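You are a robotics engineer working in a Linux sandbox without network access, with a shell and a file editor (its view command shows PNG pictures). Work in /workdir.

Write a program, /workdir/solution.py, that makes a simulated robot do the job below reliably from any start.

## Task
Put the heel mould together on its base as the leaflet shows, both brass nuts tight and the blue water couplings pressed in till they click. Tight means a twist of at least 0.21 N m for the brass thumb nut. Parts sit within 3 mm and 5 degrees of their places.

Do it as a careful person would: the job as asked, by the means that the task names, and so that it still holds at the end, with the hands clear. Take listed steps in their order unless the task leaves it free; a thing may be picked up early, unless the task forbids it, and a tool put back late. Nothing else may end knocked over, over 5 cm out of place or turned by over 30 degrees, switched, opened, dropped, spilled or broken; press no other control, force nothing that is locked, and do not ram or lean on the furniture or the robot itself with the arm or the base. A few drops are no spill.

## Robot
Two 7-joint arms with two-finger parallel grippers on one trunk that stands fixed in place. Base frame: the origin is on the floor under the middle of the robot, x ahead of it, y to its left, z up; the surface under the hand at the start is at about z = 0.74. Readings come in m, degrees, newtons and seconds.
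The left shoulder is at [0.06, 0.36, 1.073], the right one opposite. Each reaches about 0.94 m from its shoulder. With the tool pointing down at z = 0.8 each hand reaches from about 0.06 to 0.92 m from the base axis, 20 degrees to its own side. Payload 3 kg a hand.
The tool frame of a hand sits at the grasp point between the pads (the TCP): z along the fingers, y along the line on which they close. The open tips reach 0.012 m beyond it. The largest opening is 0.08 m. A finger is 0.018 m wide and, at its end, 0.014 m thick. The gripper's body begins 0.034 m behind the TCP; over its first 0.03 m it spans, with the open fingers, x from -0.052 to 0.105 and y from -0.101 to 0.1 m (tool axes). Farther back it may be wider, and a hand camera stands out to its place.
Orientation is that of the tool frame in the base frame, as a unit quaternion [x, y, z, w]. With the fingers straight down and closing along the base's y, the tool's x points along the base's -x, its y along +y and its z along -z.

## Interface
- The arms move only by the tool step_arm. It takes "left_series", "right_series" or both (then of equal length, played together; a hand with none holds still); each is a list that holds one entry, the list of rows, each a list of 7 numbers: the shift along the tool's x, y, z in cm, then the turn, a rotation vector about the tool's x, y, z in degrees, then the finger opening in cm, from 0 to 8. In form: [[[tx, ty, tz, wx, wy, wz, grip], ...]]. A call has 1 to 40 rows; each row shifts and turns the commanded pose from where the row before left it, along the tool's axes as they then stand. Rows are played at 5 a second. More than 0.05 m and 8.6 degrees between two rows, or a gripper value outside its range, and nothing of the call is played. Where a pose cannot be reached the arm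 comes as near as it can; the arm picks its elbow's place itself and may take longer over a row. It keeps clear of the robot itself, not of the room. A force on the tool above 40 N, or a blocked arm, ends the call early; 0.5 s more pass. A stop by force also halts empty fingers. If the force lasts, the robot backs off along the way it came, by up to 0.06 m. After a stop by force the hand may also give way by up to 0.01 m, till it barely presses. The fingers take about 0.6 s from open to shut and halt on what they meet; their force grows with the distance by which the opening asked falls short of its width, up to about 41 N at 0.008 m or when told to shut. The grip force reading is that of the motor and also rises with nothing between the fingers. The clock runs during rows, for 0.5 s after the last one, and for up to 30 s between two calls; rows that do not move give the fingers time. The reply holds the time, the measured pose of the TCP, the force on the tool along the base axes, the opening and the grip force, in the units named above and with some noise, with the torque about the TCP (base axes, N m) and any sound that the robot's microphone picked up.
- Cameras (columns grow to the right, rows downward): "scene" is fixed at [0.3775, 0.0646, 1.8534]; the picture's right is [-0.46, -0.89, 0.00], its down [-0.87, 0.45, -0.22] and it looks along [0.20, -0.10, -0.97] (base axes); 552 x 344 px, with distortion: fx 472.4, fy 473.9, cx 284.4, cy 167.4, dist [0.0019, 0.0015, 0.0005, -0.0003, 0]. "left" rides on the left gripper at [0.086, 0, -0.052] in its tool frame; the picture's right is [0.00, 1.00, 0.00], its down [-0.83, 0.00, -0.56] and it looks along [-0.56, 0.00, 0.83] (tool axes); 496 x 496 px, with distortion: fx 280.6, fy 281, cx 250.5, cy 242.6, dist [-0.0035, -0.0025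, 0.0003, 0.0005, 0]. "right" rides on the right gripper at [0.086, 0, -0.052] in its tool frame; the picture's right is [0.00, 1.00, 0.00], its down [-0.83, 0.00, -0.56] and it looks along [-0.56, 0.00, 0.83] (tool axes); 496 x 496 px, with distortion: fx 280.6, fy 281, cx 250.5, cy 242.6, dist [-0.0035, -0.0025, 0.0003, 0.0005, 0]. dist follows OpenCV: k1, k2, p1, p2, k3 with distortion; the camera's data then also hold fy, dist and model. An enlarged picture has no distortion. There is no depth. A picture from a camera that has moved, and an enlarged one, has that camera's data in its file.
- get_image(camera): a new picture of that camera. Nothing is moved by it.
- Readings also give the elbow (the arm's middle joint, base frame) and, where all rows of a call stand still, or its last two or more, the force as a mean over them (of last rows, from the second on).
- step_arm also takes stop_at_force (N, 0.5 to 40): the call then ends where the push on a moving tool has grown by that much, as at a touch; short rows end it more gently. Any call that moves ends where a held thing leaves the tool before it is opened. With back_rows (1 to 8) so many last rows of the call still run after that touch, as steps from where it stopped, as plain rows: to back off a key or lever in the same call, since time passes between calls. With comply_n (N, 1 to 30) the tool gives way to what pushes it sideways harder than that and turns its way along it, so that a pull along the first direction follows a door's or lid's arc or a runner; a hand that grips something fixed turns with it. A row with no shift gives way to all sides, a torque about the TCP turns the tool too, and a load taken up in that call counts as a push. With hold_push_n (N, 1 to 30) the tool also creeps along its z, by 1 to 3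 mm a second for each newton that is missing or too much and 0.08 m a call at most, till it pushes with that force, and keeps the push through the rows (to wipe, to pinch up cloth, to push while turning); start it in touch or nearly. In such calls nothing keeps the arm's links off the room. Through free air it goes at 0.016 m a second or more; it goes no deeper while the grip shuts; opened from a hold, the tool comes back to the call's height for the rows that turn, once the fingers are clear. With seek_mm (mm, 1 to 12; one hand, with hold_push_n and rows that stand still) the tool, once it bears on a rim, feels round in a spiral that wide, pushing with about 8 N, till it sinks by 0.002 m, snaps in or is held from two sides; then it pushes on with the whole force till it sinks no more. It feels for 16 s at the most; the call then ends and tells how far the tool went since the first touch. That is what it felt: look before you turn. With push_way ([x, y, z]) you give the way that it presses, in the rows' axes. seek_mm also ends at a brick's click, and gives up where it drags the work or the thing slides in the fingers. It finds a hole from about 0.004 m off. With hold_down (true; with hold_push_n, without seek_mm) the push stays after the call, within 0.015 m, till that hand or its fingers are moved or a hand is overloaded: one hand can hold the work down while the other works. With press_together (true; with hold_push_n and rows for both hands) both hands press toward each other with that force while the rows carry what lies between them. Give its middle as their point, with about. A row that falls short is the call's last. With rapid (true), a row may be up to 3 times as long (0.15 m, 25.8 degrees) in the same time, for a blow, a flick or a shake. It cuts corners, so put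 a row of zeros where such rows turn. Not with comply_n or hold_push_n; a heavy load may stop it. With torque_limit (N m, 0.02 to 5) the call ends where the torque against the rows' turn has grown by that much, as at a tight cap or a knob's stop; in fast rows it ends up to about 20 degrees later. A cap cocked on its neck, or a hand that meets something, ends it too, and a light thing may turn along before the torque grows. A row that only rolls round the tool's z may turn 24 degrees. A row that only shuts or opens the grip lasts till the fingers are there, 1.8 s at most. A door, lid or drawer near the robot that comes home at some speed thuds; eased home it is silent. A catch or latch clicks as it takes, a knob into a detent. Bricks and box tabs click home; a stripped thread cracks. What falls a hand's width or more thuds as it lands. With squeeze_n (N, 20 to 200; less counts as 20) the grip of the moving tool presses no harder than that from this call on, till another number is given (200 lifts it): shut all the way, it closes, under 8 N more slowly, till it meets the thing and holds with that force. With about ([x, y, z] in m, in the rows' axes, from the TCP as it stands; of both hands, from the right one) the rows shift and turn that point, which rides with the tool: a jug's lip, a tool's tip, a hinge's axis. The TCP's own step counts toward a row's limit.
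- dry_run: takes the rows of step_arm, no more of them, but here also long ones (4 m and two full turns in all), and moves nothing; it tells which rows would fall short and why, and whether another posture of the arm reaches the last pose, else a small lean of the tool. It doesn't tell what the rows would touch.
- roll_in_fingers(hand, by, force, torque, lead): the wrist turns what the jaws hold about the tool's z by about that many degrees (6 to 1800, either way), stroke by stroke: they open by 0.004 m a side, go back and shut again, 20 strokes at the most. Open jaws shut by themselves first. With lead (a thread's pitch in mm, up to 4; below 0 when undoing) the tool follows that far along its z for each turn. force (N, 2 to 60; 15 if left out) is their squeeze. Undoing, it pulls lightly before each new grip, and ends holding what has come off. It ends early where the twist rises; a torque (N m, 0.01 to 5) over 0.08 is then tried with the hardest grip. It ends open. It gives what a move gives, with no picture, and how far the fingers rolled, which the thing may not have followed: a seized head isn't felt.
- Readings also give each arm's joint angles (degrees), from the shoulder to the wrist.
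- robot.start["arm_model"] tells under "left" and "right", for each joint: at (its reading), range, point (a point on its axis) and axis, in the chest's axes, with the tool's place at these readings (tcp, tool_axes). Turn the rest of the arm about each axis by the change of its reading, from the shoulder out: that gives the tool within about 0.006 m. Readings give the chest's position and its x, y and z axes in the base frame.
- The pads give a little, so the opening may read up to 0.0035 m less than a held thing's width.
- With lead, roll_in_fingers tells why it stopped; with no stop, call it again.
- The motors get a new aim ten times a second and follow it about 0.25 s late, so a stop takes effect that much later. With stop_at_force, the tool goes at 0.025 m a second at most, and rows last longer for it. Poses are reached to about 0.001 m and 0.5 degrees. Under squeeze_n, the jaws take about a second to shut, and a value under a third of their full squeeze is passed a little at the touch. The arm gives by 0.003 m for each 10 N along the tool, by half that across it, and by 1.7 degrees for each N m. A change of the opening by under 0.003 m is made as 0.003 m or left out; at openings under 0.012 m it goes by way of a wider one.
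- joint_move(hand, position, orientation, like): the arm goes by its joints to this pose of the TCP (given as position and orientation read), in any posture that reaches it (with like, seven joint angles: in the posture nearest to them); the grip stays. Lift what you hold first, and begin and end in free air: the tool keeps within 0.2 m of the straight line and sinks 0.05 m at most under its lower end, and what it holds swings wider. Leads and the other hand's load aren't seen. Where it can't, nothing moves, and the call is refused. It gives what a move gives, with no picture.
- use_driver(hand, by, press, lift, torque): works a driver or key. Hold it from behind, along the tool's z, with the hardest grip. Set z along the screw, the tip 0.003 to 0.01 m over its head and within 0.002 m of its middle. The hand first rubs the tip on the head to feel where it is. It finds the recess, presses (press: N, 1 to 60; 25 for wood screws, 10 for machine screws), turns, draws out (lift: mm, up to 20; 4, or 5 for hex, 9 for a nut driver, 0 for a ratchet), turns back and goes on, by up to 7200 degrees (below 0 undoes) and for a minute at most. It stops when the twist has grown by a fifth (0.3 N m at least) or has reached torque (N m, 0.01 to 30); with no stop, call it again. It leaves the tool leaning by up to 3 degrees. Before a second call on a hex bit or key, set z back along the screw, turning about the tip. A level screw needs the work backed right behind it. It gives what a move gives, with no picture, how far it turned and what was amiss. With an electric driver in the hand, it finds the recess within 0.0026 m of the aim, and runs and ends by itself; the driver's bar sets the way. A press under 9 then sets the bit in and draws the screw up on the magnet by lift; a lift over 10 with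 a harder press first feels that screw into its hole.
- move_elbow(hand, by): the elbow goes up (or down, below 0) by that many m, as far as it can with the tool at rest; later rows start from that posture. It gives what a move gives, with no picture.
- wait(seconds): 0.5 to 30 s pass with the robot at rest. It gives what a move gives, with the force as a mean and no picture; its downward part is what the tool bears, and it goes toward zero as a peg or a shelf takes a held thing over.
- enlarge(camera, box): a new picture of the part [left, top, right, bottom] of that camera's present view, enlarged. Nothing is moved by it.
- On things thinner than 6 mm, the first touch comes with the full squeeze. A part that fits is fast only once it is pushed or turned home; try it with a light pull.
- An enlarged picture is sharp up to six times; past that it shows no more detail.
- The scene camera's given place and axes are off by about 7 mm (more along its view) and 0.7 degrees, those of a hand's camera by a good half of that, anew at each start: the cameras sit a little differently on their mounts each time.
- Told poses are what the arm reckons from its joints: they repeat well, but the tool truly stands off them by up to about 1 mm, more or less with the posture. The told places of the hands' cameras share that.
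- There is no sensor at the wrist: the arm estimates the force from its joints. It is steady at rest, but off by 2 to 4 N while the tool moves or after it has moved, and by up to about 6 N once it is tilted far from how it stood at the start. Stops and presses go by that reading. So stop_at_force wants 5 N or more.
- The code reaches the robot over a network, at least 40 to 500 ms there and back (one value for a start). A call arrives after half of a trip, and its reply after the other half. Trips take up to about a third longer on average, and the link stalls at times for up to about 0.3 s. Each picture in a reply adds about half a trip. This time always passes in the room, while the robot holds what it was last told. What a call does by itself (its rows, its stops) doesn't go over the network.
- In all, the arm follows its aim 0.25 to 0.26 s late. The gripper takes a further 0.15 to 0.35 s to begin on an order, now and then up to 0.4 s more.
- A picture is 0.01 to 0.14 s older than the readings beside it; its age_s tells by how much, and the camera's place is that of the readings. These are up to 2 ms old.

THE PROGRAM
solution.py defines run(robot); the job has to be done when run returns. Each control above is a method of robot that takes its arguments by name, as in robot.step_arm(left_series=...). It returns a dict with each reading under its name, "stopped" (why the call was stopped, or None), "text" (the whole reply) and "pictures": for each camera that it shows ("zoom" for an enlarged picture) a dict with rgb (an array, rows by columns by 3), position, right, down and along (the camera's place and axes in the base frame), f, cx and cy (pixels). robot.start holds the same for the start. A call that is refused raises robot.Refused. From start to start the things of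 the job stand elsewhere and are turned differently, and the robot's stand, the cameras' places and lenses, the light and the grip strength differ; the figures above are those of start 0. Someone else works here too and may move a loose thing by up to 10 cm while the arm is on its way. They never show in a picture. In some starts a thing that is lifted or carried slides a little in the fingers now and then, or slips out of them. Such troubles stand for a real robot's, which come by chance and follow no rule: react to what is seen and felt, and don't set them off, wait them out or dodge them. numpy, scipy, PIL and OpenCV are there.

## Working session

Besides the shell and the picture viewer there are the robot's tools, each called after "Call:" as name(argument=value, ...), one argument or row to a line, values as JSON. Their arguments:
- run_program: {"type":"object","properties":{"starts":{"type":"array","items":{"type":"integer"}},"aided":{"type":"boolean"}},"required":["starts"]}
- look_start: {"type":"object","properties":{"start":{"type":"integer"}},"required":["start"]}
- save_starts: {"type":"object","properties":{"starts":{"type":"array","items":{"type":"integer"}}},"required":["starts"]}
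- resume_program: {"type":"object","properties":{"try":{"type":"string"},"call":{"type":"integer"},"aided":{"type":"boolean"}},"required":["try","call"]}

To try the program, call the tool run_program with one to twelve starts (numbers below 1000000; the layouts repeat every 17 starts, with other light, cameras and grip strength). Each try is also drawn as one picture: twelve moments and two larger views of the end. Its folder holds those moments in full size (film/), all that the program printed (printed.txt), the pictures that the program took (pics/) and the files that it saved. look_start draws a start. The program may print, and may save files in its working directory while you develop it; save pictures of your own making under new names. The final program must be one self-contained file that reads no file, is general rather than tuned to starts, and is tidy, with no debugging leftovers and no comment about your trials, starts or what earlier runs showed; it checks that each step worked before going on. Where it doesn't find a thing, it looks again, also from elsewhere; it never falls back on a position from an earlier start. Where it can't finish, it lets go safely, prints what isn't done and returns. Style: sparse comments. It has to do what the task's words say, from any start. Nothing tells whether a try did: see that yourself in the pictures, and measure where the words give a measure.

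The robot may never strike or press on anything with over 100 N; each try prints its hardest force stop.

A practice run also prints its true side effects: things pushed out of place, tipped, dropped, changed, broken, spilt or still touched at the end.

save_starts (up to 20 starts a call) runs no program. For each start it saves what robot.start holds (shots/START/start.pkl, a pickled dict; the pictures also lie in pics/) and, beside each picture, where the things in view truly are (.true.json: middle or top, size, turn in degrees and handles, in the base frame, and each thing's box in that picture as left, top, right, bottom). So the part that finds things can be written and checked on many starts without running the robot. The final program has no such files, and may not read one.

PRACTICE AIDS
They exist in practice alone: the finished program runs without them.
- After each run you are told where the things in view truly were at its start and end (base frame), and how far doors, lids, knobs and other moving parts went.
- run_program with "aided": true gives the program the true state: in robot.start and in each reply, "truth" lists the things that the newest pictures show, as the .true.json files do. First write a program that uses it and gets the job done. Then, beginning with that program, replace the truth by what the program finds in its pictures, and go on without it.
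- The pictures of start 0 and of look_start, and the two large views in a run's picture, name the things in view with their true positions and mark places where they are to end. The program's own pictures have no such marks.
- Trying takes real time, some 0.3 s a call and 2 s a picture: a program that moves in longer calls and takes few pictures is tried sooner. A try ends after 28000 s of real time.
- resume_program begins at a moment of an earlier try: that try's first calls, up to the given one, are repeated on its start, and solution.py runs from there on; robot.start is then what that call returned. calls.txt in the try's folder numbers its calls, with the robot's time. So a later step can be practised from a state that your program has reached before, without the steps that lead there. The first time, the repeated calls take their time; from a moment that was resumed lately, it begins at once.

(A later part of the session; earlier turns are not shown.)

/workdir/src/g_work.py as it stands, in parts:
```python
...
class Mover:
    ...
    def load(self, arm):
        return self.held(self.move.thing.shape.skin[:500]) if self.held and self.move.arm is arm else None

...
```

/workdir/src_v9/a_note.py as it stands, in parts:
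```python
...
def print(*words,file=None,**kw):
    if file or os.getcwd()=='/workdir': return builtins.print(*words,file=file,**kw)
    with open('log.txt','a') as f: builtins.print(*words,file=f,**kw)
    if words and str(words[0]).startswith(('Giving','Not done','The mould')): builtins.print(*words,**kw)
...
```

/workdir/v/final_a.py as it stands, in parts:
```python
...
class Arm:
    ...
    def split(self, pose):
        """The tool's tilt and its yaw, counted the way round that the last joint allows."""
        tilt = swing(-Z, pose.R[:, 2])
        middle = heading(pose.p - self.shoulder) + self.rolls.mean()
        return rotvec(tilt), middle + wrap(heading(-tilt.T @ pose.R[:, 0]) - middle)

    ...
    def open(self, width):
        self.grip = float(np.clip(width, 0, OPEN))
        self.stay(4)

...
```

View /workdir/runs/045_start110/film.png

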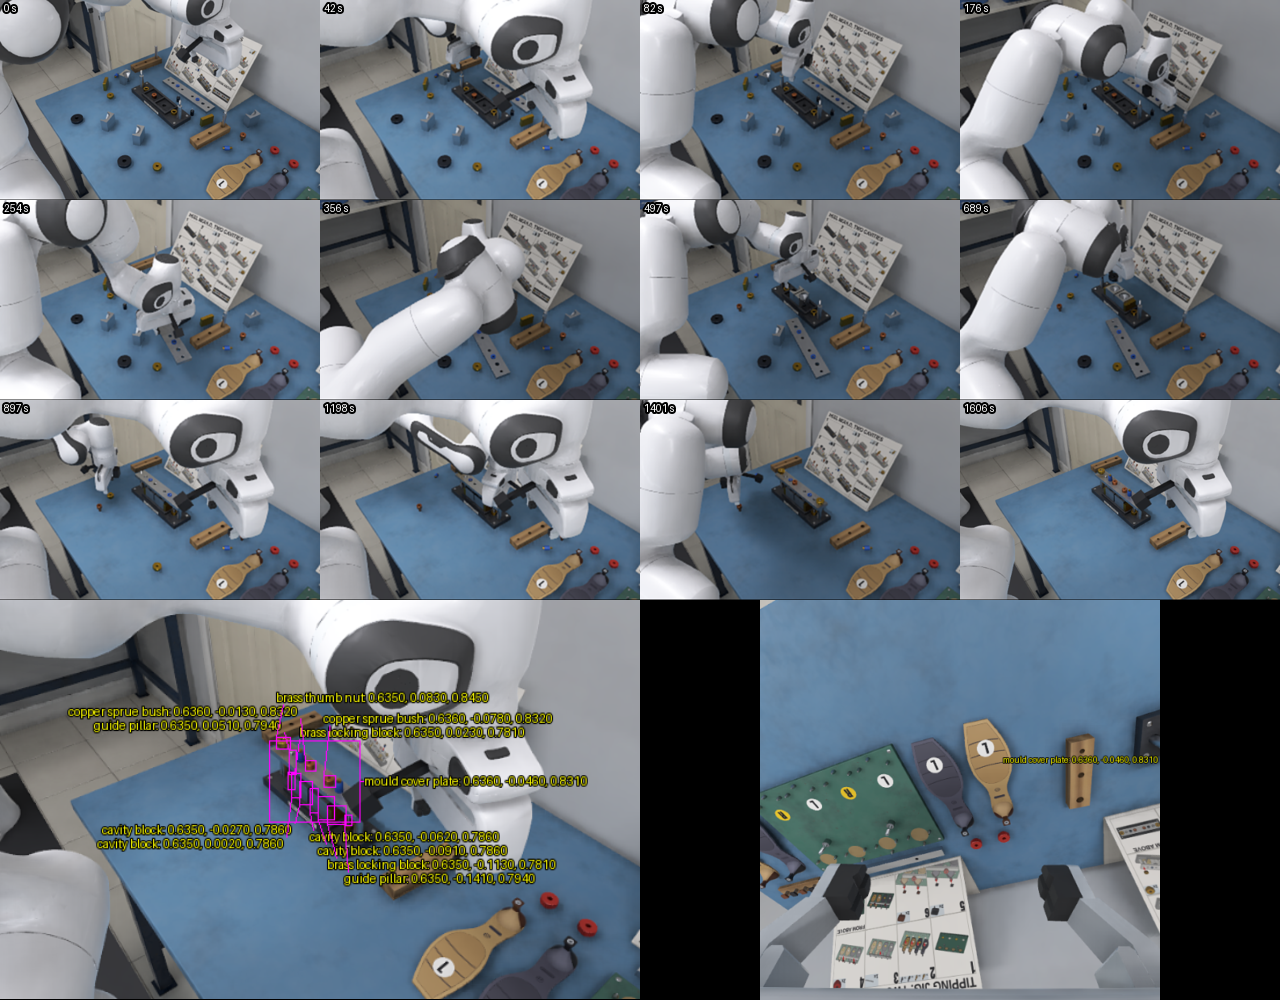

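```bash
cd /workdir && cat > cl.py <<'EOF'
import sys,json,glob,os
tr=sys.argv[1]; a,b=map(float,sys.argv[2:4])
L=[l.split() for l in open(f'runs/{tr}/calls.txt')]
ns=sorted(int(os.path.basename(f).split('_')[0]) for f in glob.glob(f'runs/{tr}/pics/*_zoom.png')); k=0
out='';last=0
for l in L:
    n,t,c=int(l[0]),float(l[1]),l[3]; d=t-last; last=t; s=''
    if c=='enlarge':
        p=json.load(open(f'runs/{tr}/pics/{ns[k]:03d}_zoom.json')); s=f"\n#{n} {t:.0f}s pic{ns[k]} "; k+=1
    elif c=='dry_run': s='d '
    else: s=f"{'' if c=='step_arm' else c[0].upper()}{d:.1f}{'!'+' '.join(l[4:]) if l[4:] else ''} "
    if a<t<b: out+=s
print(out)
EOF
python3 cl.py 045_start110 100 1700
```

```text
d 2.6 M1.4 
#92 128s pic107 d 1.9 2.6 1.6 1.8 2.2 d 6.8 
#101 145s pic118 1.4 
#103 147s pic120 2.3 5.1 1.8 1.8 0.8 2.2 
#110 161s pic128 d 5.2 J2.2 d 7.0 
#116 177s pic136 d 1.9 2.8 1.8 1.8 2.2 d 7.0 
#125 195s pic146 1.6 4.9 2.2 1.8 0.8 2.0 
#132 208s pic154 d 3.6 
#135 213s pic158 d 1.4 2.6 1.6 3.8 2.6 d 2.8 
#144 228s pic168 d 4.4 
#147 233s pic171 d 2.8 
#150 238s pic175 d 1.8 2.9 1.8 2.3 2.2 d 4.0 
#159 254s pic185 1.7 4.8 2.4 1.8 0.8 1.8 
#166 267s pic193 d 3.4 
#169 276s pic196 d 1.5 2.6 1.6 1.8 2.2 d 3.2 
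#178 289s pic206 1.7 5.2 1.6 1.8 0.7 2.0 
#185 302s pic214 d 5.4 d 7.4 M0.9 
#191 320s pic221 d 1.4 2.6 1.6 1.8 2.2 d 6.2 M0.9 
#201 338s pic232 1.5 
#203 339s pic234 2.2 
#205 341s pic236 1.3 1.6 2.2 2.4 2.5 1.8 0.8 2.2 
#214 356s pic246 d 5.0 J2.8 d 7.4 
#220 373s pic252 d 1.5 2.8 1.8 1.8 2.4 d 6.2 
#229 390s pic262 1.5 
#231 391s pic264 1.7 
#233 393s pic266 3.3 
#235 396s pic268 1.3 1.7 2.2 2.4 2.5 1.8 0.8 2.2 
#244 411s pic278 d 5.0 d 4.4 
#249 423s pic284 d 1.4 2.8 1.8 1.8 2.2 d 3.8 M1.0 
#259 438s pic294 1.7 
#261 440s pic296 1.2 1.7 3.8 2.2 1.8 1.1 1.8 
#269 454s pic305 d 5.2 d 5.6 
#274 466s pic310 d 1.5 2.6 1.8 1.8 2.2 d 3.4 M1.3 
#284 481s pic321 2.0 
#286 483s pic323 1.3 1.8 3.8 1.8 1.8 0.8 1.8 
#294 496s pic331 d 3.2 
#297 500s pic335 d 1.4 2.6 1.6 1.8 2.2 d 3.2 
#306 513s pic344 1.6 
#308 515s pic346 1.3 5.6 3.2 1.2 1.8 1.8 0.9 1.7 
#317 533s pic356 d 6.8 M1.5 
#321 542s pic360 d 1.4 2.6 1.6 1.8 2.2 d 7.0 
#330 559s pic370 1.7 
#332 560s pic372 1.3 5.4 3.3 1.2 1.6 1.8 0.8 1.7 
#341 578s pic381 d 3.3 
#344 583s pic384 d 1.5 2.8 1.6 1.6 2.3 d 3.2 
#353 596s pic394 1.7 
#355 598s pic396 1.3 5.6 3.2 1.2 1.6 1.8 0.8 1.7 
#364 615s pic405 d 4.8 d 4.2 
#369 625s pic411 d 1.4 2.9 1.6 1.7 2.3 d 2.6 d 3.6 
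#380 642s pic422 1.7 
#382 644s pic424 1.3 5.4 3.3 1.2 1.8 1.6 1.0 1.8 
#391 661s pic434 d 5.0 d 5.4 
#396 673s pic439 d 1.4 2.6 1.8 1.8 2.2 d 2.6 d 3.2 M1.0 
#408 690s pic452 1.7 
#410 692s pic454 1.3 1.6 2.0 2.0 1.8 0.9 1.7 
#418 703s pic462 d 5.0 d 6.0 M1.2 
#424 716s pic468 d 1.4 2.7 1.6 1.6 2.3 d 3.8 M1.1 
#434 731s pic479 1.7 
#436 733s pic481 1.3 1.7 2.0 1.8 1.8 0.8 1.8 
#444 744s pic489 d 5.4 d 4.4 
#449 755s pic494 d 1.4 2.7 1.6 1.8 2.2 d 4.8 
#458 770s pic504 1.5 
#460 772s pic506 2.4 
#462 774s pic508 1.3 1.7 4.2 2.3 1.8 0.8 2.2 
#470 788s pic516 d 4.4 d 4.6 
#475 798s pic521 d 1.4 2.9 1.6 1.9 2.2 d 2.6 d 3.8 
#486 815s pic533 1.5 
#488 817s pic535 2.2 
#490 819s pic537 1.4 1.6 4.3 2.2 1.8 0.8 2.2 
#498 834s pic545 d 4.8 d 4.4 
#503 843s pic550 d 1.4 2.9 1.6 1.7 2.2 d 3.6 
#512 857s pic560 1.7 
#514 859s pic562 1.2 1.7 3.7 1.9 1.2 1.9 1.2 2.6 1.2 2.1 1.2 1.8 1.8 1.6 0.8 1.8 
#531 887s pic579 d 4.8 d 4.7 
#536 897s pic585 d 1.9 2.7 1.6 1.8 2.2 d 4.9 
#545 912s pic594 1.7 
#547 914s pic596 1.3 1.6 2.2 2.0 R70.3 R65.6 R25.6 R12.6 1.8 0.8 1.9 
#559 1100s pic610 d 5.4 
#562 1106s pic613 d 1.5 2.8 1.6 1.8 2.2 d 4.4 
#571 1121s pic623 1.7 
#573 1122s pic625 1.3 1.8 2.3 2.1 R68.4 R65.4 R42.5 R13.3 1.8 0.8 1.8 
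#585 1324s pic639 d 5.8 d 4.8 
#590 1336s pic645 d 1.4 2.8 1.8 1.8 2.2 d 4.4 
#599 1351s pic654 1.7 
#601 1352s pic656 1.3 1.6 3.2 1.8 1.8 1.8 1.8 1.8 2.0 1.8 0.8 2.3 
#614 1374s pic669 d 2.2 2.2 2.1 1.6 1.8 1.8 1.8 1.8 1.8 1.8 0.8 2.0 
#628 1396s pic683 d 4.4 
#631 1402s pic687 d 1.9 2.7 1.6 1.6 2.2 d 4.6 
#640 1416s pic696 1.7 
#642 1418s pic698 1.3 1.6 3.7 1.8 1.8 1.8 1.8 1.8 1.8 0.8 2.0 
#654 1439s pic710 d 4.6 d 4.2 
#659 1451s pic715 d 1.4 2.9 1.7 1.9 2.1 d 2.6 d 3.2 
#670 1468s pic726 1.7 4.8 2.0 1.8 0.8 1.8 
#677 1481s pic734 d 4.8 
#680 1486s pic737 d 1.4 2.6 1.6 1.6 2.2 d 5.2 
#689 1501s pic746 1.7 
#691 1503s pic748 1.3 1.6 2.3 1.7 1.8 2.1 1.8 0.8 2.2 
#701 1519s pic758 d 6.8 d 4.0 
#706 1531s pic763 d 1.4 2.6 1.6 1.8 2.2 d 4.6 
#715 1546s pic772 1.7 4.8 2.1 1.8 0.8 1.9 
#722 1559s pic780 d 4.8 
#725 1565s pic783 d 1.4 2.8 1.8 1.8 2.2 d 5.2 M1.0 
#735 1582s pic793 1.7 
#737 1583s pic795 1.3 1.6 2.2 1.8 1.8 2.3 1.8 0.8 1.8 
#747 1599s pic805 d 6.5 
```

```bash
cd /workdir && cat > solution.py <<'EOF'
def run(robot):
    print(robot.start['text'][:1500])
EOF
```

```text
(no output)
```

Call:
resume_program(
  try="045_start110",
  call=530,
)

```text
start 110: the program ran to its end; ended at 887 s after 0 calls; force stops 0; side effects: none; picture: runs/046_start110/film.png
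truly, at the start (base frame, m): mould cover plate middle [0.776, -0.067, 0.748], turned -88.0 degrees; core pin middle [0.715, -0.076, 0.758], turned 78.0 degrees; cavity block middle [0.399, -0.022, 0.766], turned -62.0 degrees; cavity block middle [0.612, 0.188, 0.766], turned 110.0 degrees; brass locking block middle [0.516, 0.204, 0.761], turned 140.0 degrees; seat core middle [0.316, 0.083, 0.748], turned -2.0 degrees; guide pillar middle [0.831, 0.235, 0.792], turned -93.0 degrees; copper sprue bush middle [0.633, -0.011, 0.762], turned -88.0 degrees; core pin middle [0.703, -0.177, 0.758], turned -59.0 degrees; cavity block middle [0.453, -0.155, 0.766], turned -54.0 degrees; cavity block middle [0.854, -0.359, 0.766], turned -100.0 degrees; brass locking block middle [0.71, -0.253, 0.761], turned 78.0 degrees; seat core middle [0.353, -0.212, 0.748], turned -114.0 degrees; guide pillar middle [0.732, -0.316, 0.792], turned -95.0 degrees; copper sprue bush middle [0.755, -0.395, 0.756], turned 17.0 degrees; brass thumb nut middle [0.494, 0.127, 0.749], turned -131.0 degrees
truly, at the end (base frame, m): mould cover plate middle [0.636, -0.046, 0.831], turned -90.0 degrees; core pin middle [0.635, -0.013, 0.764], turned 91.0 degrees; cavity block middle [0.635, -0.027, 0.786], turned -90.0 degrees; cavity block middle [0.635, -0.062, 0.786], turned 90.0 degrees; brass locking block middle [0.635, 0.023, 0.781], turned 90.0 degrees; seat core middle [0.634, -0.012, 0.815], turned -2.0 degrees; guide pillar middle [0.635, 0.051, 0.794], turned -165.0 degrees; copper sprue bush middle [0.415, 0.078, 0.756], turned -119.0 degrees; core pin middle [0.635, -0.077, 0.764], turned -45.0 degrees; cavity block middle [0.635, -0.091, 0.786], turned -90.0 degrees; cavity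 block middle [0.635, 0.002, 0.786], turned 90.0 degrees; brass locking block middle [0.635, -0.113, 0.781], turned 90.0 degrees; seat core middle [0.635, -0.077, 0.815], turned -159.0 degrees; guide pillar middle [0.635, -0.141, 0.794], turned -119.0 degrees; copper sprue bush middle [0.755, -0.395, 0.756], turned 17.0 degrees; brass thumb nut middle [0.494, 0.127, 0.749], turned -131.0 degrees
clock: 886.7
left_position: [0.4479, 0.4997, 1.1189]
left_orientation: [-0.175, 0.985, -0.001, 0.001]
left_ft_force: [-0.4, -1.7, -1.0]
left_mean force: [-0.28, -1.81, -1.01]
left_moment: [0.09, 0.0, 0.26]
left_gripper_width: 0.0796
left_gripper_force: 0.2
left_joint angles: [-19.7, -25.7, -0.1, 137.8, 0.0, 67.8, 0.3]
left_elbow: [0.0009, 0.3389, 1.3942]
right_position: [0.6359, -0.0474, 0.8914]
right_orientation: [0.71, -0.704, 0.0, -0.002]
right_ft_force: [0.5, 1.4, -1.0]
right_mean force: [0.42, 1.23, -1.0]
right_moment: [-0.11, -0.08, -0.21]
right_gripper_width: 0.08
right_gripper_force: 0.0
right_joint angles: [13.5, 31.7, 16.5, 102.9, -11.8, 46.8, -54.7]
right_elbow: [0.2809, -0.2829, 1.3001]
right joints allow a turn about the tool's z of: [210.0, -180.0]
chest position: [0.0001, -0.0001, 1.0731]
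chest axes: [[1.0, 0.0, 0.0], [0.0, 1.0, 0.0], [0.0, 0.0, 1.0]]
```

```bash
cd /workdir; grep -rh "stops so" runs/00*/printed.txt runs/01*/printed.txt runs/02*/printed.txt 2>/dev/null | cut -c1-220 | sort | uniq -c | sort -rn | head -5; cat runs/046_start110/printed.txt | tail -3 | cut -c1-200; cat runs/046_start110/calls.txt | tail -2
```

```text
      2     move_elbow None stops so far: 1, the hardest at 40 N
      1   roll [-2.4 -1.7  0.8] None stops so far: 2, the hardest at 40 N | fingers rolled: 440.0 | strokes: 7 6316.1
      1   roll [-2.4 -0.3 -1.3] the force on the tool passed its limit at 40 N (the readings are from after the stop); the commanded pose is now the measured one stops so far: 1, the hardest at 40 N | fingers rolled: 275.0 | str
      1   roll [-2.4 -0.1  0. ] None stops so far: 2, the hardest at 40 N | fingers rolled: 120.0 | strokes: 2 7482.1
      1   roll [-2.2 -1.6  0.4] the force on the tool passed its limit at 40 N (the readings are from after the stop); the commanded pose is now the measured one stops so far: 2, the hardest at 40 N | fingers rolled: 273.0 | str
right joints allow a turn about the tool's z of: [210.0, -180.0]
chest position: [0.0001, -0.0001, 1.0731]
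chest axes: [[1.0, 0.0, 0.0], [0.0, 1.0, 0.0], [0.0, 0.0, 1.0]]
529 884.9 s step_arm
530 886.7 s step_arm
```

```bash
cd /workdir && for s in 103 104 105 106 108; do echo "--- $s"; python3 cl.py 045_start$s 800 2700 | sed -n '/R[0-9]/,$p' | grep -E " 1\.[2-4] 1\.[5-9] |R[0-9]|d 2\.[0-9] 2\.[0-9] " | cut -c1-120; done; sed -n '603,614p;738,747p' runs/045_start110/calls.txt | tr '\n' ';'
```

```text
--- 103
#578 949s pic627 1.2 1.6 2.5 R69.2 R66.7 R35.7 R12.9 1.7 0.8 1.7 
#606 1175s pic658 1.2 1.6 2.8 R66.4 R66.7 R38.2 R12.9 1.8 0.7 1.8 
#632 1399s pic687 1.3 1.5 3.6 1.8 1.7 1.8 1.5 1.8 0.7 2.2 
#657 1439s pic712 1.2 1.5 3.3 1.7 1.8 1.7 1.6 1.5 0.9 2.2 
#699 1513s pic755 1.2 1.6 2.5 1.7 1.8 1.7 1.6 0.7 2.0 
#726 1558s pic783 1.2 1.6 2.2 1.7 1.8 1.7 1.8 0.7 1.8 
--- 104
#531 856s pic579 1.3 1.6 3.2 R65.9 R67.6 R45.4 R12.9 1.8 0.8 1.8 
#560 1092s pic611 1.3 1.6 3.0 R68.9 R67.6 R37.4 R12.7 1.7 0.8 1.8 
#574 1296s pic627 d 2.0 2.8 1.6 1.7 2.2 d 4.0 
#585 1312s pic639 1.3 1.6 3.3 1.8 1.8 1.8 1.8 2.0 1.7 1.0 2.1 
#603 1346s pic657 d 2.1 2.6 1.6 1.6 2.3 d 2.6 d 8.0 
#616 1370s pic671 1.2 1.6 2.9 1.8 1.8 1.8 1.8 1.7 1.8 0.8 2.2 
#628 1389s pic683 d 2.8 2.2 2.2 1.4 1.8 1.8 1.8 1.8 1.7 1.8 1.8 1.8 0.8 2.0 
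#661 1444s pic717 1.3 1.6 2.2 1.8 1.8 1.8 1.7 1.8 1.8 1.6 1.5 3.0 
#702 1517s pic758 1.2 1.7 2.1 1.9 1.1 2.0 1.2 2.0 1.8 1.8 1.8 1.8 1.7 2.2 1.8 0.8 1.8 
--- 105
#506 937s pic557 1.5 1.8 3.2 R70.8 R67.5 R26.3 R12.8 1.9 1.0 2.1 
#522 1138s pic575 d 2.1 2.8 1.8 2.0 2.3 d 6.0 
#541 1179s pic595 d 2.1 2.7 1.8 1.9 2.4 d 6.5 
#552 1199s pic606 1.5 1.9 2.5 R68.0 R66.2 R37.7 R12.9 1.9 1.0 1.9 
#568 1406s pic625 d 2.1 2.9 2.0 1.8 2.3 d 4.5 M1.2 
#629 1512s pic687 d 2.5 2.4 2.1 1.9 1.9 2.0 2.0 2.0 1.9 1.9 1.1 2.4 
#671 1587s pic730 d 2.0 2.9 1.8 1.9 2.4 d 5.6 
--- 106
#535 1153s pic593 1.8 2.1 3.1 R69.8 R69.0 R27.4 R13.2 2.2 1.4 2.2 
#564 1393s pic625 1.9 2.2 3.7 R67.8 R67.5 R38.5 R13.4 2.3 1.4 2.4 
--- 108
R67.9 R66.5 R43.1 R13.0 1.8 0.9 1.9 
#465 968s pic513 1.4 1.6 3.3 R68.4 R67.8 R37.2 R12.9 1.8 0.9 1.8 
#496 1199s pic547 1.3 1.7 2.8 1.9 1.8 1.8 1.9 1.8 1.8 2.3 1.8 0.8 2.2 
#526 1250s pic578 1.3 1.7 2.9 1.8 1.8 1.9 2.0 1.8 1.8 1.9 1.6 1.0 2.0 
#557 1305s pic610 1.3 1.6 2.4 2.1 1.3 1.9 1.2 2.1 1.2 2.2 1.3 1.9 1.3 2.0 1.9 1.8 2.0 1.7 0.8 2.5 
#618 1416s pic672 1.3 1.7 2.5 1.9 1.8 2.0 1.9 0.8 2.2 
603 1355.3 s step_arm;604 1358.5 s step_arm;605 1360.3 s step_arm;606 1362.1 s step_arm;607 1363.9 s step_arm;608 1365.7 s step_arm;609 1367.5 s step_arm;610 1369.5 s step_arm;611 1371.3 s step_arm;612 1372.1 s step_arm;613 1374.4 s step_arm;614 1374.5 s enlarge;738 1584.7 s step_arm;739 1586.3 s step_arm;740 1588.5 s step_arm;741 1590.3 s step_arm;742 1592.1 s step_arm;743 1594.4 s step_arm;744 1596.2 s step_arm;745 1597.0 s step_arm;746 1598.8 s step_arm;747 1598.8 s enlarge;
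```

```bash
cd /workdir && cat > solution.py <<'EOF'
def run(robot):
    print('\n'.join(l for l in robot.start['text'].split('\n') if not l.startswith(('chest',)) and 'joint' not in l and 'elbow' not in l))
EOF
```

```text
(no output)
```

Call:
resume_program(
  try="045_start110",
  call=653,
)

```text
start 110: the program ran to its end; ended at 1439 s after 0 calls; force stops 1, the hardest at 79 N; side effects: none; picture: runs/047_start110/film.png
truly, at the start (base frame, m): mould cover plate middle [0.776, -0.067, 0.748], turned -88.0 degrees; core pin middle [0.715, -0.076, 0.758], turned 78.0 degrees; cavity block middle [0.399, -0.022, 0.766], turned -62.0 degrees; cavity block middle [0.612, 0.188, 0.766], turned 110.0 degrees; brass locking block middle [0.516, 0.204, 0.761], turned 140.0 degrees; seat core middle [0.316, 0.083, 0.748], turned -2.0 degrees; guide pillar middle [0.831, 0.235, 0.792], turned -93.0 degrees; copper sprue bush middle [0.633, -0.011, 0.762], turned -88.0 degrees; core pin middle [0.703, -0.177, 0.758], turned -59.0 degrees; cavity block middle [0.453, -0.155, 0.766], turned -54.0 degrees; cavity block middle [0.854, -0.359, 0.766], turned -100.0 degrees; brass locking block middle [0.71, -0.253, 0.761], turned 78.0 degrees; seat core middle [0.353, -0.212, 0.748], turned -114.0 degrees; guide pillar middle [0.732, -0.316, 0.792], turned -95.0 degrees; copper sprue bush middle [0.755, -0.395, 0.756], turned 17.0 degrees; brass thumb nut middle [0.494, 0.127, 0.749], turned -131.0 degrees
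truly, at the end (base frame, m): mould cover plate middle [0.636, -0.046, 0.831], turned -90.0 degrees; cavity block middle [0.635, -0.027, 0.786], turned -90.0 degrees; cavity block middle [0.635, -0.062, 0.786], turned 90.0 degrees; brass locking block middle [0.635, 0.023, 0.781], turned 90.0 degrees; guide pillar middle [0.635, 0.051, 0.794], turned -165.0 degrees; copper sprue bush middle [0.636, -0.078, 0.832], turned 151.0 degrees; cavity block middle [0.635, -0.091, 0.786], turned -90.0 degrees; cavity block middle [0.635, 0.002, 0.786], turned 90.0 degrees; brass locking block middle [0.635, -0.113, 0.781], turned 90.0 degrees; guide pillar middle [0.635, -0.141, 0.794], turned -112.0 degrees; copper sprue bush middle [0.636, -0.013, 0.832], turned -13.0 degrees; brass thumb nut middle [0.635, 0.083, 0.845], turned -60.0 degrees; water coupling middle [0.599, 0.25, 0.748], turned -144.0 degrees; brass thumb nut middle [0.635, -0.173, 0.845], turned -125.0 degrees; water coupling middle [0.678, -0.391, 0.748], turned -36.0 degrees; drilled holder middle [0.673, -0.31, 0.753], turned -95.0 degrees
clock: 1438.5
left_position: [0.447, 0.4986, 1.1212]
left_orientation: [-0.175, 0.984, 0.0, -0.001]
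left_ft_force: [-0.7, -0.9, -1.0]
left_mean force: [-0.71, -0.85, -1.02]
left_moment: [0.01, 0.03, 0.12]
left_gripper_width: 0.0796
left_gripper_force: 0.2
right_position: [0.635, -0.0791, 0.9027]
right_orientation: [-0.499, 0.867, -0.001, 0.003]
right_ft_force: [-0.6, -0.3, -0.6]
right_mean force: [-0.63, -0.32, -0.58]
right_moment: [0.07, -0.13, -0.22]
right_gripper_width: 0.0796
right_gripper_force: 0.0
stops so far: 1, the hardest at 79 N
```

Call:
resume_program(
  try="045_start110",
  call=610,
)

```text
start 110: the program ran to its end; ended at 1370 s after 0 calls; force stops 1, the hardest at 79 N; side effects: none; picture: runs/048_start110/film.png
truly, at the start (base frame, m): mould cover plate middle [0.776, -0.067, 0.748], turned -88.0 degrees; core pin middle [0.715, -0.076, 0.758], turned 78.0 degrees; cavity block middle [0.399, -0.022, 0.766], turned -62.0 degrees; cavity block middle [0.612, 0.188, 0.766], turned 110.0 degrees; brass locking block middle [0.516, 0.204, 0.761], turned 140.0 degrees; seat core middle [0.316, 0.083, 0.748], turned -2.0 degrees; guide pillar middle [0.831, 0.235, 0.792], turned -93.0 degrees; copper sprue bush middle [0.633, -0.011, 0.762], turned -88.0 degrees; core pin middle [0.703, -0.177, 0.758], turned -59.0 degrees; cavity block middle [0.453, -0.155, 0.766], turned -54.0 degrees; cavity block middle [0.854, -0.359, 0.766], turned -100.0 degrees; brass locking block middle [0.71, -0.253, 0.761], turned 78.0 degrees; seat core middle [0.353, -0.212, 0.748], turned -114.0 degrees; guide pillar middle [0.732, -0.316, 0.792], turned -95.0 degrees; copper sprue bush middle [0.755, -0.395, 0.756], turned 17.0 degrees; brass thumb nut middle [0.494, 0.127, 0.749], turned -131.0 degrees
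truly, at the end (base frame, m): mould cover plate middle [0.636, -0.046, 0.831], turned -90.0 degrees; cavity block middle [0.635, -0.027, 0.786], turned -90.0 degrees; cavity block middle [0.635, -0.062, 0.786], turned 90.0 degrees; brass locking block middle [0.635, 0.023, 0.781], turned 90.0 degrees; seat core middle [0.634, -0.012, 0.815], turned -2.0 degrees; guide pillar middle [0.635, 0.051, 0.794], turned -165.0 degrees; copper sprue bush middle [0.415, 0.078, 0.756], turned -119.0 degrees; cavity block middle [0.635, -0.091, 0.786], turned -90.0 degrees; cavity block middle [0.635, 0.002, 0.786], turned 90.0 degrees; brass locking block middle [0.635, -0.113, 0.781], turned 90.0 degrees; seat core middle [0.635, -0.077, 0.815], turned -159.0 degrees; guide pillar middle [0.635, -0.141, 0.794], turned -112.0 degrees; copper sprue bush middle [0.636, -0.013, 0.838], turned -14.0 degrees; brass thumb nut middle [0.635, 0.083, 0.845], turned -60.0 degrees; water coupling middle [0.599, 0.25, 0.748], turned -144.0 degrees; brass thumb nut middle [0.635, -0.173, 0.845], turned -125.0 degrees
clock: 1369.5
left_position: [0.447, 0.4986, 1.1212]
left_orientation: [-0.175, 0.984, 0.0, -0.001]
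left_ft_force: [0.3, -1.6, -0.8]
left_mean force: [0.31, -1.6, -0.7]
left_moment: [0.04, -0.01, 0.16]
left_gripper_width: 0.0796
left_gripper_force: 0.2
right_position: [0.6367, -0.0109, 0.8545]
right_orientation: [-0.515, 0.857, -0.003, 0.003]
right_ft_force: [-1.0, 0.8, -0.5]
right_mean force: [-1.07, 0.74, -0.53]
right_moment: [-0.17, -0.07, -0.21]
right_gripper_width: 0.0265
right_gripper_force: 0.0
stops so far: 1, the hardest at 79 N
```

Call:
resume_program(
  try="045_start110",
  call=604,
)

```text
start 110: the program ran to its end; ended at 1359 s after 0 calls; force stops 1, the hardest at 79 N; side effects: mould sprue is still touched; picture: runs/049_start110/film.png
truly, at the start (base frame, m): mould cover plate middle [0.776, -0.067, 0.748], turned -88.0 degrees; core pin middle [0.715, -0.076, 0.758], turned 78.0 degrees; cavity block middle [0.399, -0.022, 0.766], turned -62.0 degrees; cavity block middle [0.612, 0.188, 0.766], turned 110.0 degrees; brass locking block middle [0.516, 0.204, 0.761], turned 140.0 degrees; seat core middle [0.316, 0.083, 0.748], turned -2.0 degrees; guide pillar middle [0.831, 0.235, 0.792], turned -93.0 degrees; copper sprue bush middle [0.633, -0.011, 0.762], turned -88.0 degrees; core pin middle [0.703, -0.177, 0.758], turned -59.0 degrees; cavity block middle [0.453, -0.155, 0.766], turned -54.0 degrees; cavity block middle [0.854, -0.359, 0.766], turned -100.0 degrees; brass locking block middle [0.71, -0.253, 0.761], turned 78.0 degrees; seat core middle [0.353, -0.212, 0.748], turned -114.0 degrees; guide pillar middle [0.732, -0.316, 0.792], turned -95.0 degrees; copper sprue bush middle [0.755, -0.395, 0.756], turned 17.0 degrees; brass thumb nut middle [0.494, 0.127, 0.749], turned -131.0 degrees
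truly, at the end (base frame, m): mould cover plate middle [0.636, -0.046, 0.831], turned -90.0 degrees; cavity block middle [0.635, -0.027, 0.786], turned -90.0 degrees; cavity block middle [0.635, -0.062, 0.786], turned 90.0 degrees; brass locking block middle [0.635, 0.023, 0.781], turned 90.0 degrees; seat core middle [0.634, -0.012, 0.815], turned -2.0 degrees; guide pillar middle [0.635, 0.051, 0.794], turned -165.0 degrees; copper sprue bush middle [0.415, 0.078, 0.756], turned -119.0 degrees; cavity block middle [0.635, -0.091, 0.786], turned -90.0 degrees; cavity block middle [0.635, 0.002, 0.786], turned 90.0 degrees; brass locking block middle [0.635, -0.113, 0.781], turned 90.0 degrees; seat core middle [0.635, -0.077, 0.815], turned -159.0 degrees; guide pillar middle [0.635, -0.141, 0.794], turned -112.0 degrees; copper sprue bush middle [0.636, -0.013, 0.844], turned -12.0 degrees; brass thumb nut middle [0.635, 0.083, 0.845], turned -60.0 degrees; water coupling middle [0.599, 0.25, 0.748], turned -144.0 degrees; brass thumb nut middle [0.635, -0.173, 0.845], turned -125.0 degrees
clock: 1358.5
left_position: [0.447, 0.4986, 1.1211]
left_orientation: [-0.175, 0.984, 0.0, -0.001]
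left_ft_force: [0.5, -1.4, -1.0]
left_moment: [0.04, 0.0, 0.15]
left_gripper_width: 0.0796
left_gripper_force: 0.0
right_position: [0.6359, -0.0124, 0.8618]
right_orientation: [-0.514, 0.858, -0.006, 0.001]
right_ft_force: [0.6, 1.0, -1.5]
right_moment: [-0.06, -0.08, -0.2]
right_gripper_width: 0.0207
right_gripper_force: 44.4
stops so far: 1, the hardest at 79 N
stopped in row 13 (right hand): the force on the tool changed by as much as was asked; the commanded pose now lies on the row's line, as far along as the tool got
```

```bash
cd /workdir; sed -n '547,586p' runs/045_start110/calls.txt | tr '\n' ';'
```

```text
547 914.3 s enlarge;548 915.6 s step_arm;549 917.2 s step_arm;550 919.4 s step_arm;551 921.4 s step_arm;552 991.7 s roll_in_fingers;553 1057.3 s roll_in_fingers;554 1082.9 s roll_in_fingers;555 1095.5 s roll_in_fingers;556 1097.3 s step_arm;557 1098.1 s step_arm;558 1100.0 s step_arm;559 1100.0 s enlarge;560 1100.6 s dry_run;561 1106.0 s step_arm;562 1106.1 s enlarge;563 1106.3 s dry_run;564 1107.8 s step_arm;565 1110.6 s step_arm;566 1112.2 s step_arm;567 1114.0 s step_arm;568 1116.2 s step_arm;569 1116.3 s dry_run;570 1120.7 s step_arm;571 1120.8 s enlarge;572 1122.5 s step_arm;573 1122.5 s enlarge;574 1123.8 s step_arm;575 1125.6 s step_arm;576 1127.9 s step_arm;577 1130.0 s step_arm;578 1198.4 s roll_in_fingers;579 1263.8 s roll_in_fingers;580 1306.3 s roll_in_fingers;581 1319.6 s roll_in_fingers;582 1321.4 s step_arm;583 1322.2 s step_arm;584 1324.0 s step_arm;585 1324.1 s enlarge;586 1324.9 s dry_run;
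```

Call:
resume_program(
  try="045_start110",
  call=577,
)

```text
start 110: the program ran to its end; ended at 1130 s after 0 calls; force stops 1, the hardest at 79 N; side effects: mould nut is still touched; picture: runs/050_start110/film.png
truly, at the start (base frame, m): mould cover plate middle [0.776, -0.067, 0.748], turned -88.0 degrees; core pin middle [0.715, -0.076, 0.758], turned 78.0 degrees; cavity block middle [0.399, -0.022, 0.766], turned -62.0 degrees; cavity block middle [0.612, 0.188, 0.766], turned 110.0 degrees; brass locking block middle [0.516, 0.204, 0.761], turned 140.0 degrees; seat core middle [0.316, 0.083, 0.748], turned -2.0 degrees; guide pillar middle [0.831, 0.235, 0.792], turned -93.0 degrees; copper sprue bush middle [0.633, -0.011, 0.762], turned -88.0 degrees; core pin middle [0.703, -0.177, 0.758], turned -59.0 degrees; cavity block middle [0.453, -0.155, 0.766], turned -54.0 degrees; cavity block middle [0.854, -0.359, 0.766], turned -100.0 degrees; brass locking block middle [0.71, -0.253, 0.761], turned 78.0 degrees; seat core middle [0.353, -0.212, 0.748], turned -114.0 degrees; guide pillar middle [0.732, -0.316, 0.792], turned -95.0 degrees; copper sprue bush middle [0.755, -0.395, 0.756], turned 17.0 degrees; brass thumb nut middle [0.494, 0.127, 0.749], turned -131.0 degrees
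truly, at the end (base frame, m): mould cover plate middle [0.636, -0.046, 0.831], turned -90.0 degrees; cavity block middle [0.635, -0.027, 0.786], turned -90.0 degrees; cavity block middle [0.635, -0.062, 0.786], turned 90.0 degrees; brass locking block middle [0.635, 0.023, 0.781], turned 90.0 degrees; seat core middle [0.634, -0.012, 0.815], turned -2.0 degrees; copper sprue bush middle [0.415, 0.078, 0.756], turned -119.0 degrees; cavity block middle [0.635, -0.091, 0.786], turned -90.0 degrees; cavity block middle [0.635, 0.002, 0.786], turned 90.0 degrees; brass locking block middle [0.635, -0.113, 0.781], turned 90.0 degrees; seat core middle [0.635, -0.077, 0.815], turned -159.0 degrees; guide pillar middle [0.635, -0.141, 0.794], turned -119.0 degrees; copper sprue bush middle [0.755, -0.395, 0.756], turned 17.0 degrees; water coupling middle [0.599, 0.25, 0.748], turned -144.0 degrees; water coupling middle [0.678, -0.391, 0.748], turned -36.0 degrees; drilled holder middle [0.673, -0.31, 0.753], turned -95.0 degrees; mould leaflet middle [0.924, -0.045, 0.873], turned -90.0 degrees
clock: 1130.0
left_position: [0.6353, -0.1742, 0.8608]
left_orientation: [0.498, 0.867, -0.001, 0.004]
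left_ft_force: [1.1, -0.6, 1.3]
left_moment: [-0.11, 0.02, 0.28]
left_gripper_width: 0.0285
left_gripper_force: 43.9
right_position: [0.4514, -0.5009, 1.12]
right_orientation: [0.171, 0.985, -0.002, 0.0]
right_ft_force: [-0.8, -1.4, -1.7]
right_moment: [0.27, -0.08, -0.18]
right_gripper_width: 0.08
right_gripper_force: 0.1
stops so far: 1, the hardest at 79 N
stopped in row 8 (left hand): the force on the tool changed by as much as was asked; the commanded pose now lies on the row's line, as far along as the tool got
```

Call:
resume_program(
  try="045_start110",
  call=552,
)

```text
start 110: the program ran to its end; ended at 992 s after 0 calls; force stops 1, the hardest at 79 N; side effects: none; picture: runs/051_start110/film.png
truly, at the start (base frame, m): mould cover plate middle [0.776, -0.067, 0.748], turned -88.0 degrees; core pin middle [0.715, -0.076, 0.758], turned 78.0 degrees; cavity block middle [0.399, -0.022, 0.766], turned -62.0 degrees; cavity block middle [0.612, 0.188, 0.766], turned 110.0 degrees; brass locking block middle [0.516, 0.204, 0.761], turned 140.0 degrees; seat core middle [0.316, 0.083, 0.748], turned -2.0 degrees; guide pillar middle [0.831, 0.235, 0.792], turned -93.0 degrees; copper sprue bush middle [0.633, -0.011, 0.762], turned -88.0 degrees; core pin middle [0.703, -0.177, 0.758], turned -59.0 degrees; cavity block middle [0.453, -0.155, 0.766], turned -54.0 degrees; cavity block middle [0.854, -0.359, 0.766], turned -100.0 degrees; brass locking block middle [0.71, -0.253, 0.761], turned 78.0 degrees; seat core middle [0.353, -0.212, 0.748], turned -114.0 degrees; guide pillar middle [0.732, -0.316, 0.792], turned -95.0 degrees; copper sprue bush middle [0.755, -0.395, 0.756], turned 17.0 degrees; brass thumb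 nut middle [0.494, 0.127, 0.749], turned -131.0 degrees
truly, at the end (base frame, m): mould cover plate middle [0.636, -0.046, 0.831], turned -90.0 degrees; cavity block middle [0.635, -0.027, 0.786], turned -90.0 degrees; cavity block middle [0.635, -0.062, 0.786], turned 90.0 degrees; brass locking block middle [0.635, 0.023, 0.781], turned 90.0 degrees; seat core middle [0.634, -0.012, 0.815], turned -2.0 degrees; guide pillar middle [0.635, 0.051, 0.794], turned -165.0 degrees; copper sprue bush middle [0.415, 0.078, 0.756], turned -119.0 degrees; cavity block middle [0.635, -0.091, 0.786], turned -90.0 degrees; cavity block middle [0.635, 0.002, 0.786], turned 90.0 degrees; brass locking block middle [0.635, -0.113, 0.781], turned 90.0 degrees; seat core middle [0.635, -0.077, 0.815], turned -159.0 degrees; guide pillar middle [0.635, -0.141, 0.794], turned -119.0 degrees; copper sprue bush middle [0.755, -0.395, 0.756], turned 17.0 degrees; brass thumb nut middle [0.635, 0.083, 0.848], turned -142.0 degrees; water coupling middle [0.599, 0.25, 0.748], turned -144.0 degrees; brass thumb nut middle [0.427, -0.3, 0.749], turned -34.0 degrees
clock: 991.7
left_position: [0.6343, 0.0834, 0.859]
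left_orientation: [0.841, -0.541, 0.0, -0.005]
left_ft_force: [0.8, -1.9, -0.2]
left_mean force: [0.66, -2.0, -0.33]
left_moment: [0.15, 0.11, 0.13]
left_gripper_width: 0.0456
left_gripper_force: 0.2
right_position: [0.4513, -0.5007, 1.1197]
right_orientation: [0.171, 0.985, -0.002, 0.001]
right_ft_force: [0.0, 0.9, 0.3]
right_mean force: [0.02, 0.93, 0.29]
right_moment: [0.01, -0.03, -0.06]
right_gripper_width: 0.08
right_gripper_force: 0.0
stops so far: 1, the hardest at 79 N
fingers rolled: 1190.0
strokes: 7
```

Call:
resume_program(
  try="045_start110",
  call=550,
)

```text
start 110: the program ran to its end; ended at 919 s after 0 calls; force stops 0; side effects: mould nut is still touched; picture: runs/052_start110/film.png
truly, at the start (base frame, m): mould cover plate middle [0.776, -0.067, 0.748], turned -88.0 degrees; core pin middle [0.715, -0.076, 0.758], turned 78.0 degrees; cavity block middle [0.399, -0.022, 0.766], turned -62.0 degrees; cavity block middle [0.612, 0.188, 0.766], turned 110.0 degrees; brass locking block middle [0.516, 0.204, 0.761], turned 140.0 degrees; seat core middle [0.316, 0.083, 0.748], turned -2.0 degrees; guide pillar middle [0.831, 0.235, 0.792], turned -93.0 degrees; copper sprue bush middle [0.633, -0.011, 0.762], turned -88.0 degrees; core pin middle [0.703, -0.177, 0.758], turned -59.0 degrees; cavity block middle [0.453, -0.155, 0.766], turned -54.0 degrees; cavity block middle [0.854, -0.359, 0.766], turned -100.0 degrees; brass locking block middle [0.71, -0.253, 0.761], turned 78.0 degrees; seat core middle [0.353, -0.212, 0.748], turned -114.0 degrees; guide pillar middle [0.732, -0.316, 0.792], turned -95.0 degrees; copper sprue bush middle [0.755, -0.395, 0.756], turned 17.0 degrees; brass thumb nut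 middle [0.494, 0.127, 0.749], turned -131.0 degrees
truly, at the end (base frame, m): mould cover plate middle [0.636, -0.046, 0.831], turned -90.0 degrees; cavity block middle [0.635, -0.027, 0.786], turned -90.0 degrees; cavity block middle [0.635, -0.062, 0.786], turned 90.0 degrees; brass locking block middle [0.635, 0.023, 0.781], turned 90.0 degrees; seat core middle [0.634, -0.012, 0.815], turned -2.0 degrees; guide pillar middle [0.635, 0.051, 0.794], turned -165.0 degrees; copper sprue bush middle [0.415, 0.078, 0.756], turned -119.0 degrees; cavity block middle [0.635, -0.091, 0.786], turned -90.0 degrees; cavity block middle [0.635, 0.002, 0.786], turned 90.0 degrees; brass locking block middle [0.635, -0.113, 0.781], turned 90.0 degrees; seat core middle [0.635, -0.077, 0.815], turned -159.0 degrees; guide pillar middle [0.635, -0.141, 0.794], turned -119.0 degrees; copper sprue bush middle [0.755, -0.395, 0.756], turned 17.0 degrees; brass thumb nut middle [0.636, 0.083, 0.859], turned -41.0 degrees; water coupling middle [0.599, 0.25, 0.748], turned -144.0 degrees; brass thumb nut middle [0.427, -0.3, 0.749], turned -34.0 degrees
clock: 919.4
left_position: [0.6351, 0.0824, 0.8685]
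left_orientation: [-0.382, 0.924, 0.002, -0.004]
left_ft_force: [0.5, -0.7, 0.1]
left_moment: [0.03, 0.13, 0.11]
left_gripper_width: 0.0293
left_gripper_force: 43.9
right_position: [0.4514, -0.5009, 1.12]
right_orientation: [0.171, 0.985, -0.002, 0.0]
right_ft_force: [1.4, 1.3, -0.8]
right_moment: [-0.05, 0.03, -0.11]
right_gripper_width: 0.08
right_gripper_force: 0.1
stopped in row 8 (left hand): the force on the tool changed by as much as was asked; the commanded pose now lies on the row's line, as far along as the tool got
```

Call:
resume_program(
  try="045_start110",
  call=551,
)

```text
start 110: the program ran to its end; ended at 921 s after 0 calls; force stops 1, the hardest at 79 N; side effects: mould nut is still touched; picture: runs/053_start110/film.png
truly, at the start (base frame, m): mould cover plate middle [0.776, -0.067, 0.748], turned -88.0 degrees; core pin middle [0.715, -0.076, 0.758], turned 78.0 degrees; cavity block middle [0.399, -0.022, 0.766], turned -62.0 degrees; cavity block middle [0.612, 0.188, 0.766], turned 110.0 degrees; brass locking block middle [0.516, 0.204, 0.761], turned 140.0 degrees; seat core middle [0.316, 0.083, 0.748], turned -2.0 degrees; guide pillar middle [0.831, 0.235, 0.792], turned -93.0 degrees; copper sprue bush middle [0.633, -0.011, 0.762], turned -88.0 degrees; core pin middle [0.703, -0.177, 0.758], turned -59.0 degrees; cavity block middle [0.453, -0.155, 0.766], turned -54.0 degrees; cavity block middle [0.854, -0.359, 0.766], turned -100.0 degrees; brass locking block middle [0.71, -0.253, 0.761], turned 78.0 degrees; seat core middle [0.353, -0.212, 0.748], turned -114.0 degrees; guide pillar middle [0.732, -0.316, 0.792], turned -95.0 degrees; copper sprue bush middle [0.755, -0.395, 0.756],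 turned 17.0 degrees; brass thumb nut middle [0.494, 0.127, 0.749], turned -131.0 degrees
truly, at the end (base frame, m): mould cover plate middle [0.636, -0.046, 0.831], turned -90.0 degrees; cavity block middle [0.635, -0.027, 0.786], turned -90.0 degrees; cavity block middle [0.635, -0.062, 0.786], turned 90.0 degrees; brass locking block middle [0.635, 0.023, 0.781], turned 90.0 degrees; seat core middle [0.634, -0.012, 0.815], turned -2.0 degrees; guide pillar middle [0.635, 0.051, 0.794], turned -165.0 degrees; copper sprue bush middle [0.415, 0.078, 0.756], turned -119.0 degrees; cavity block middle [0.635, -0.091, 0.786], turned -90.0 degrees; cavity block middle [0.635, 0.002, 0.786], turned 90.0 degrees; brass locking block middle [0.635, -0.113, 0.781], turned 90.0 degrees; seat core middle [0.635, -0.077, 0.815], turned -159.0 degrees; guide pillar middle [0.635, -0.141, 0.794], turned -119.0 degrees; copper sprue bush middle [0.755, -0.395, 0.756], turned 17.0 degrees; brass thumb nut middle [0.635, 0.083, 0.852], turned -40.0 degrees; water coupling middle [0.599, 0.25, 0.748], turned -144.0 degrees; brass thumb nut middle [0.427, -0.3, 0.749], turned -34.0 degrees
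clock: 921.4
left_position: [0.6345, 0.083, 0.861]
left_orientation: [-0.381, 0.925, -0.001, -0.001]
left_ft_force: [1.4, -1.9, 1.3]
left_moment: [0.11, 0.15, 0.18]
left_gripper_width: 0.0293
left_gripper_force: 43.9
right_position: [0.4514, -0.501, 1.12]
right_orientation: [0.171, 0.985, -0.002, 0.0]
right_ft_force: [0.6, 1.1, -1.6]
right_moment: [-0.08, 0.0, -0.08]
right_gripper_width: 0.08
right_gripper_force: 0.1
stops so far: 1, the hardest at 79 N
stopped in row 8 (left hand): the force on the tool passed its limit at 79 N (the readings are from after the stop); the commanded pose is now the measured one
```

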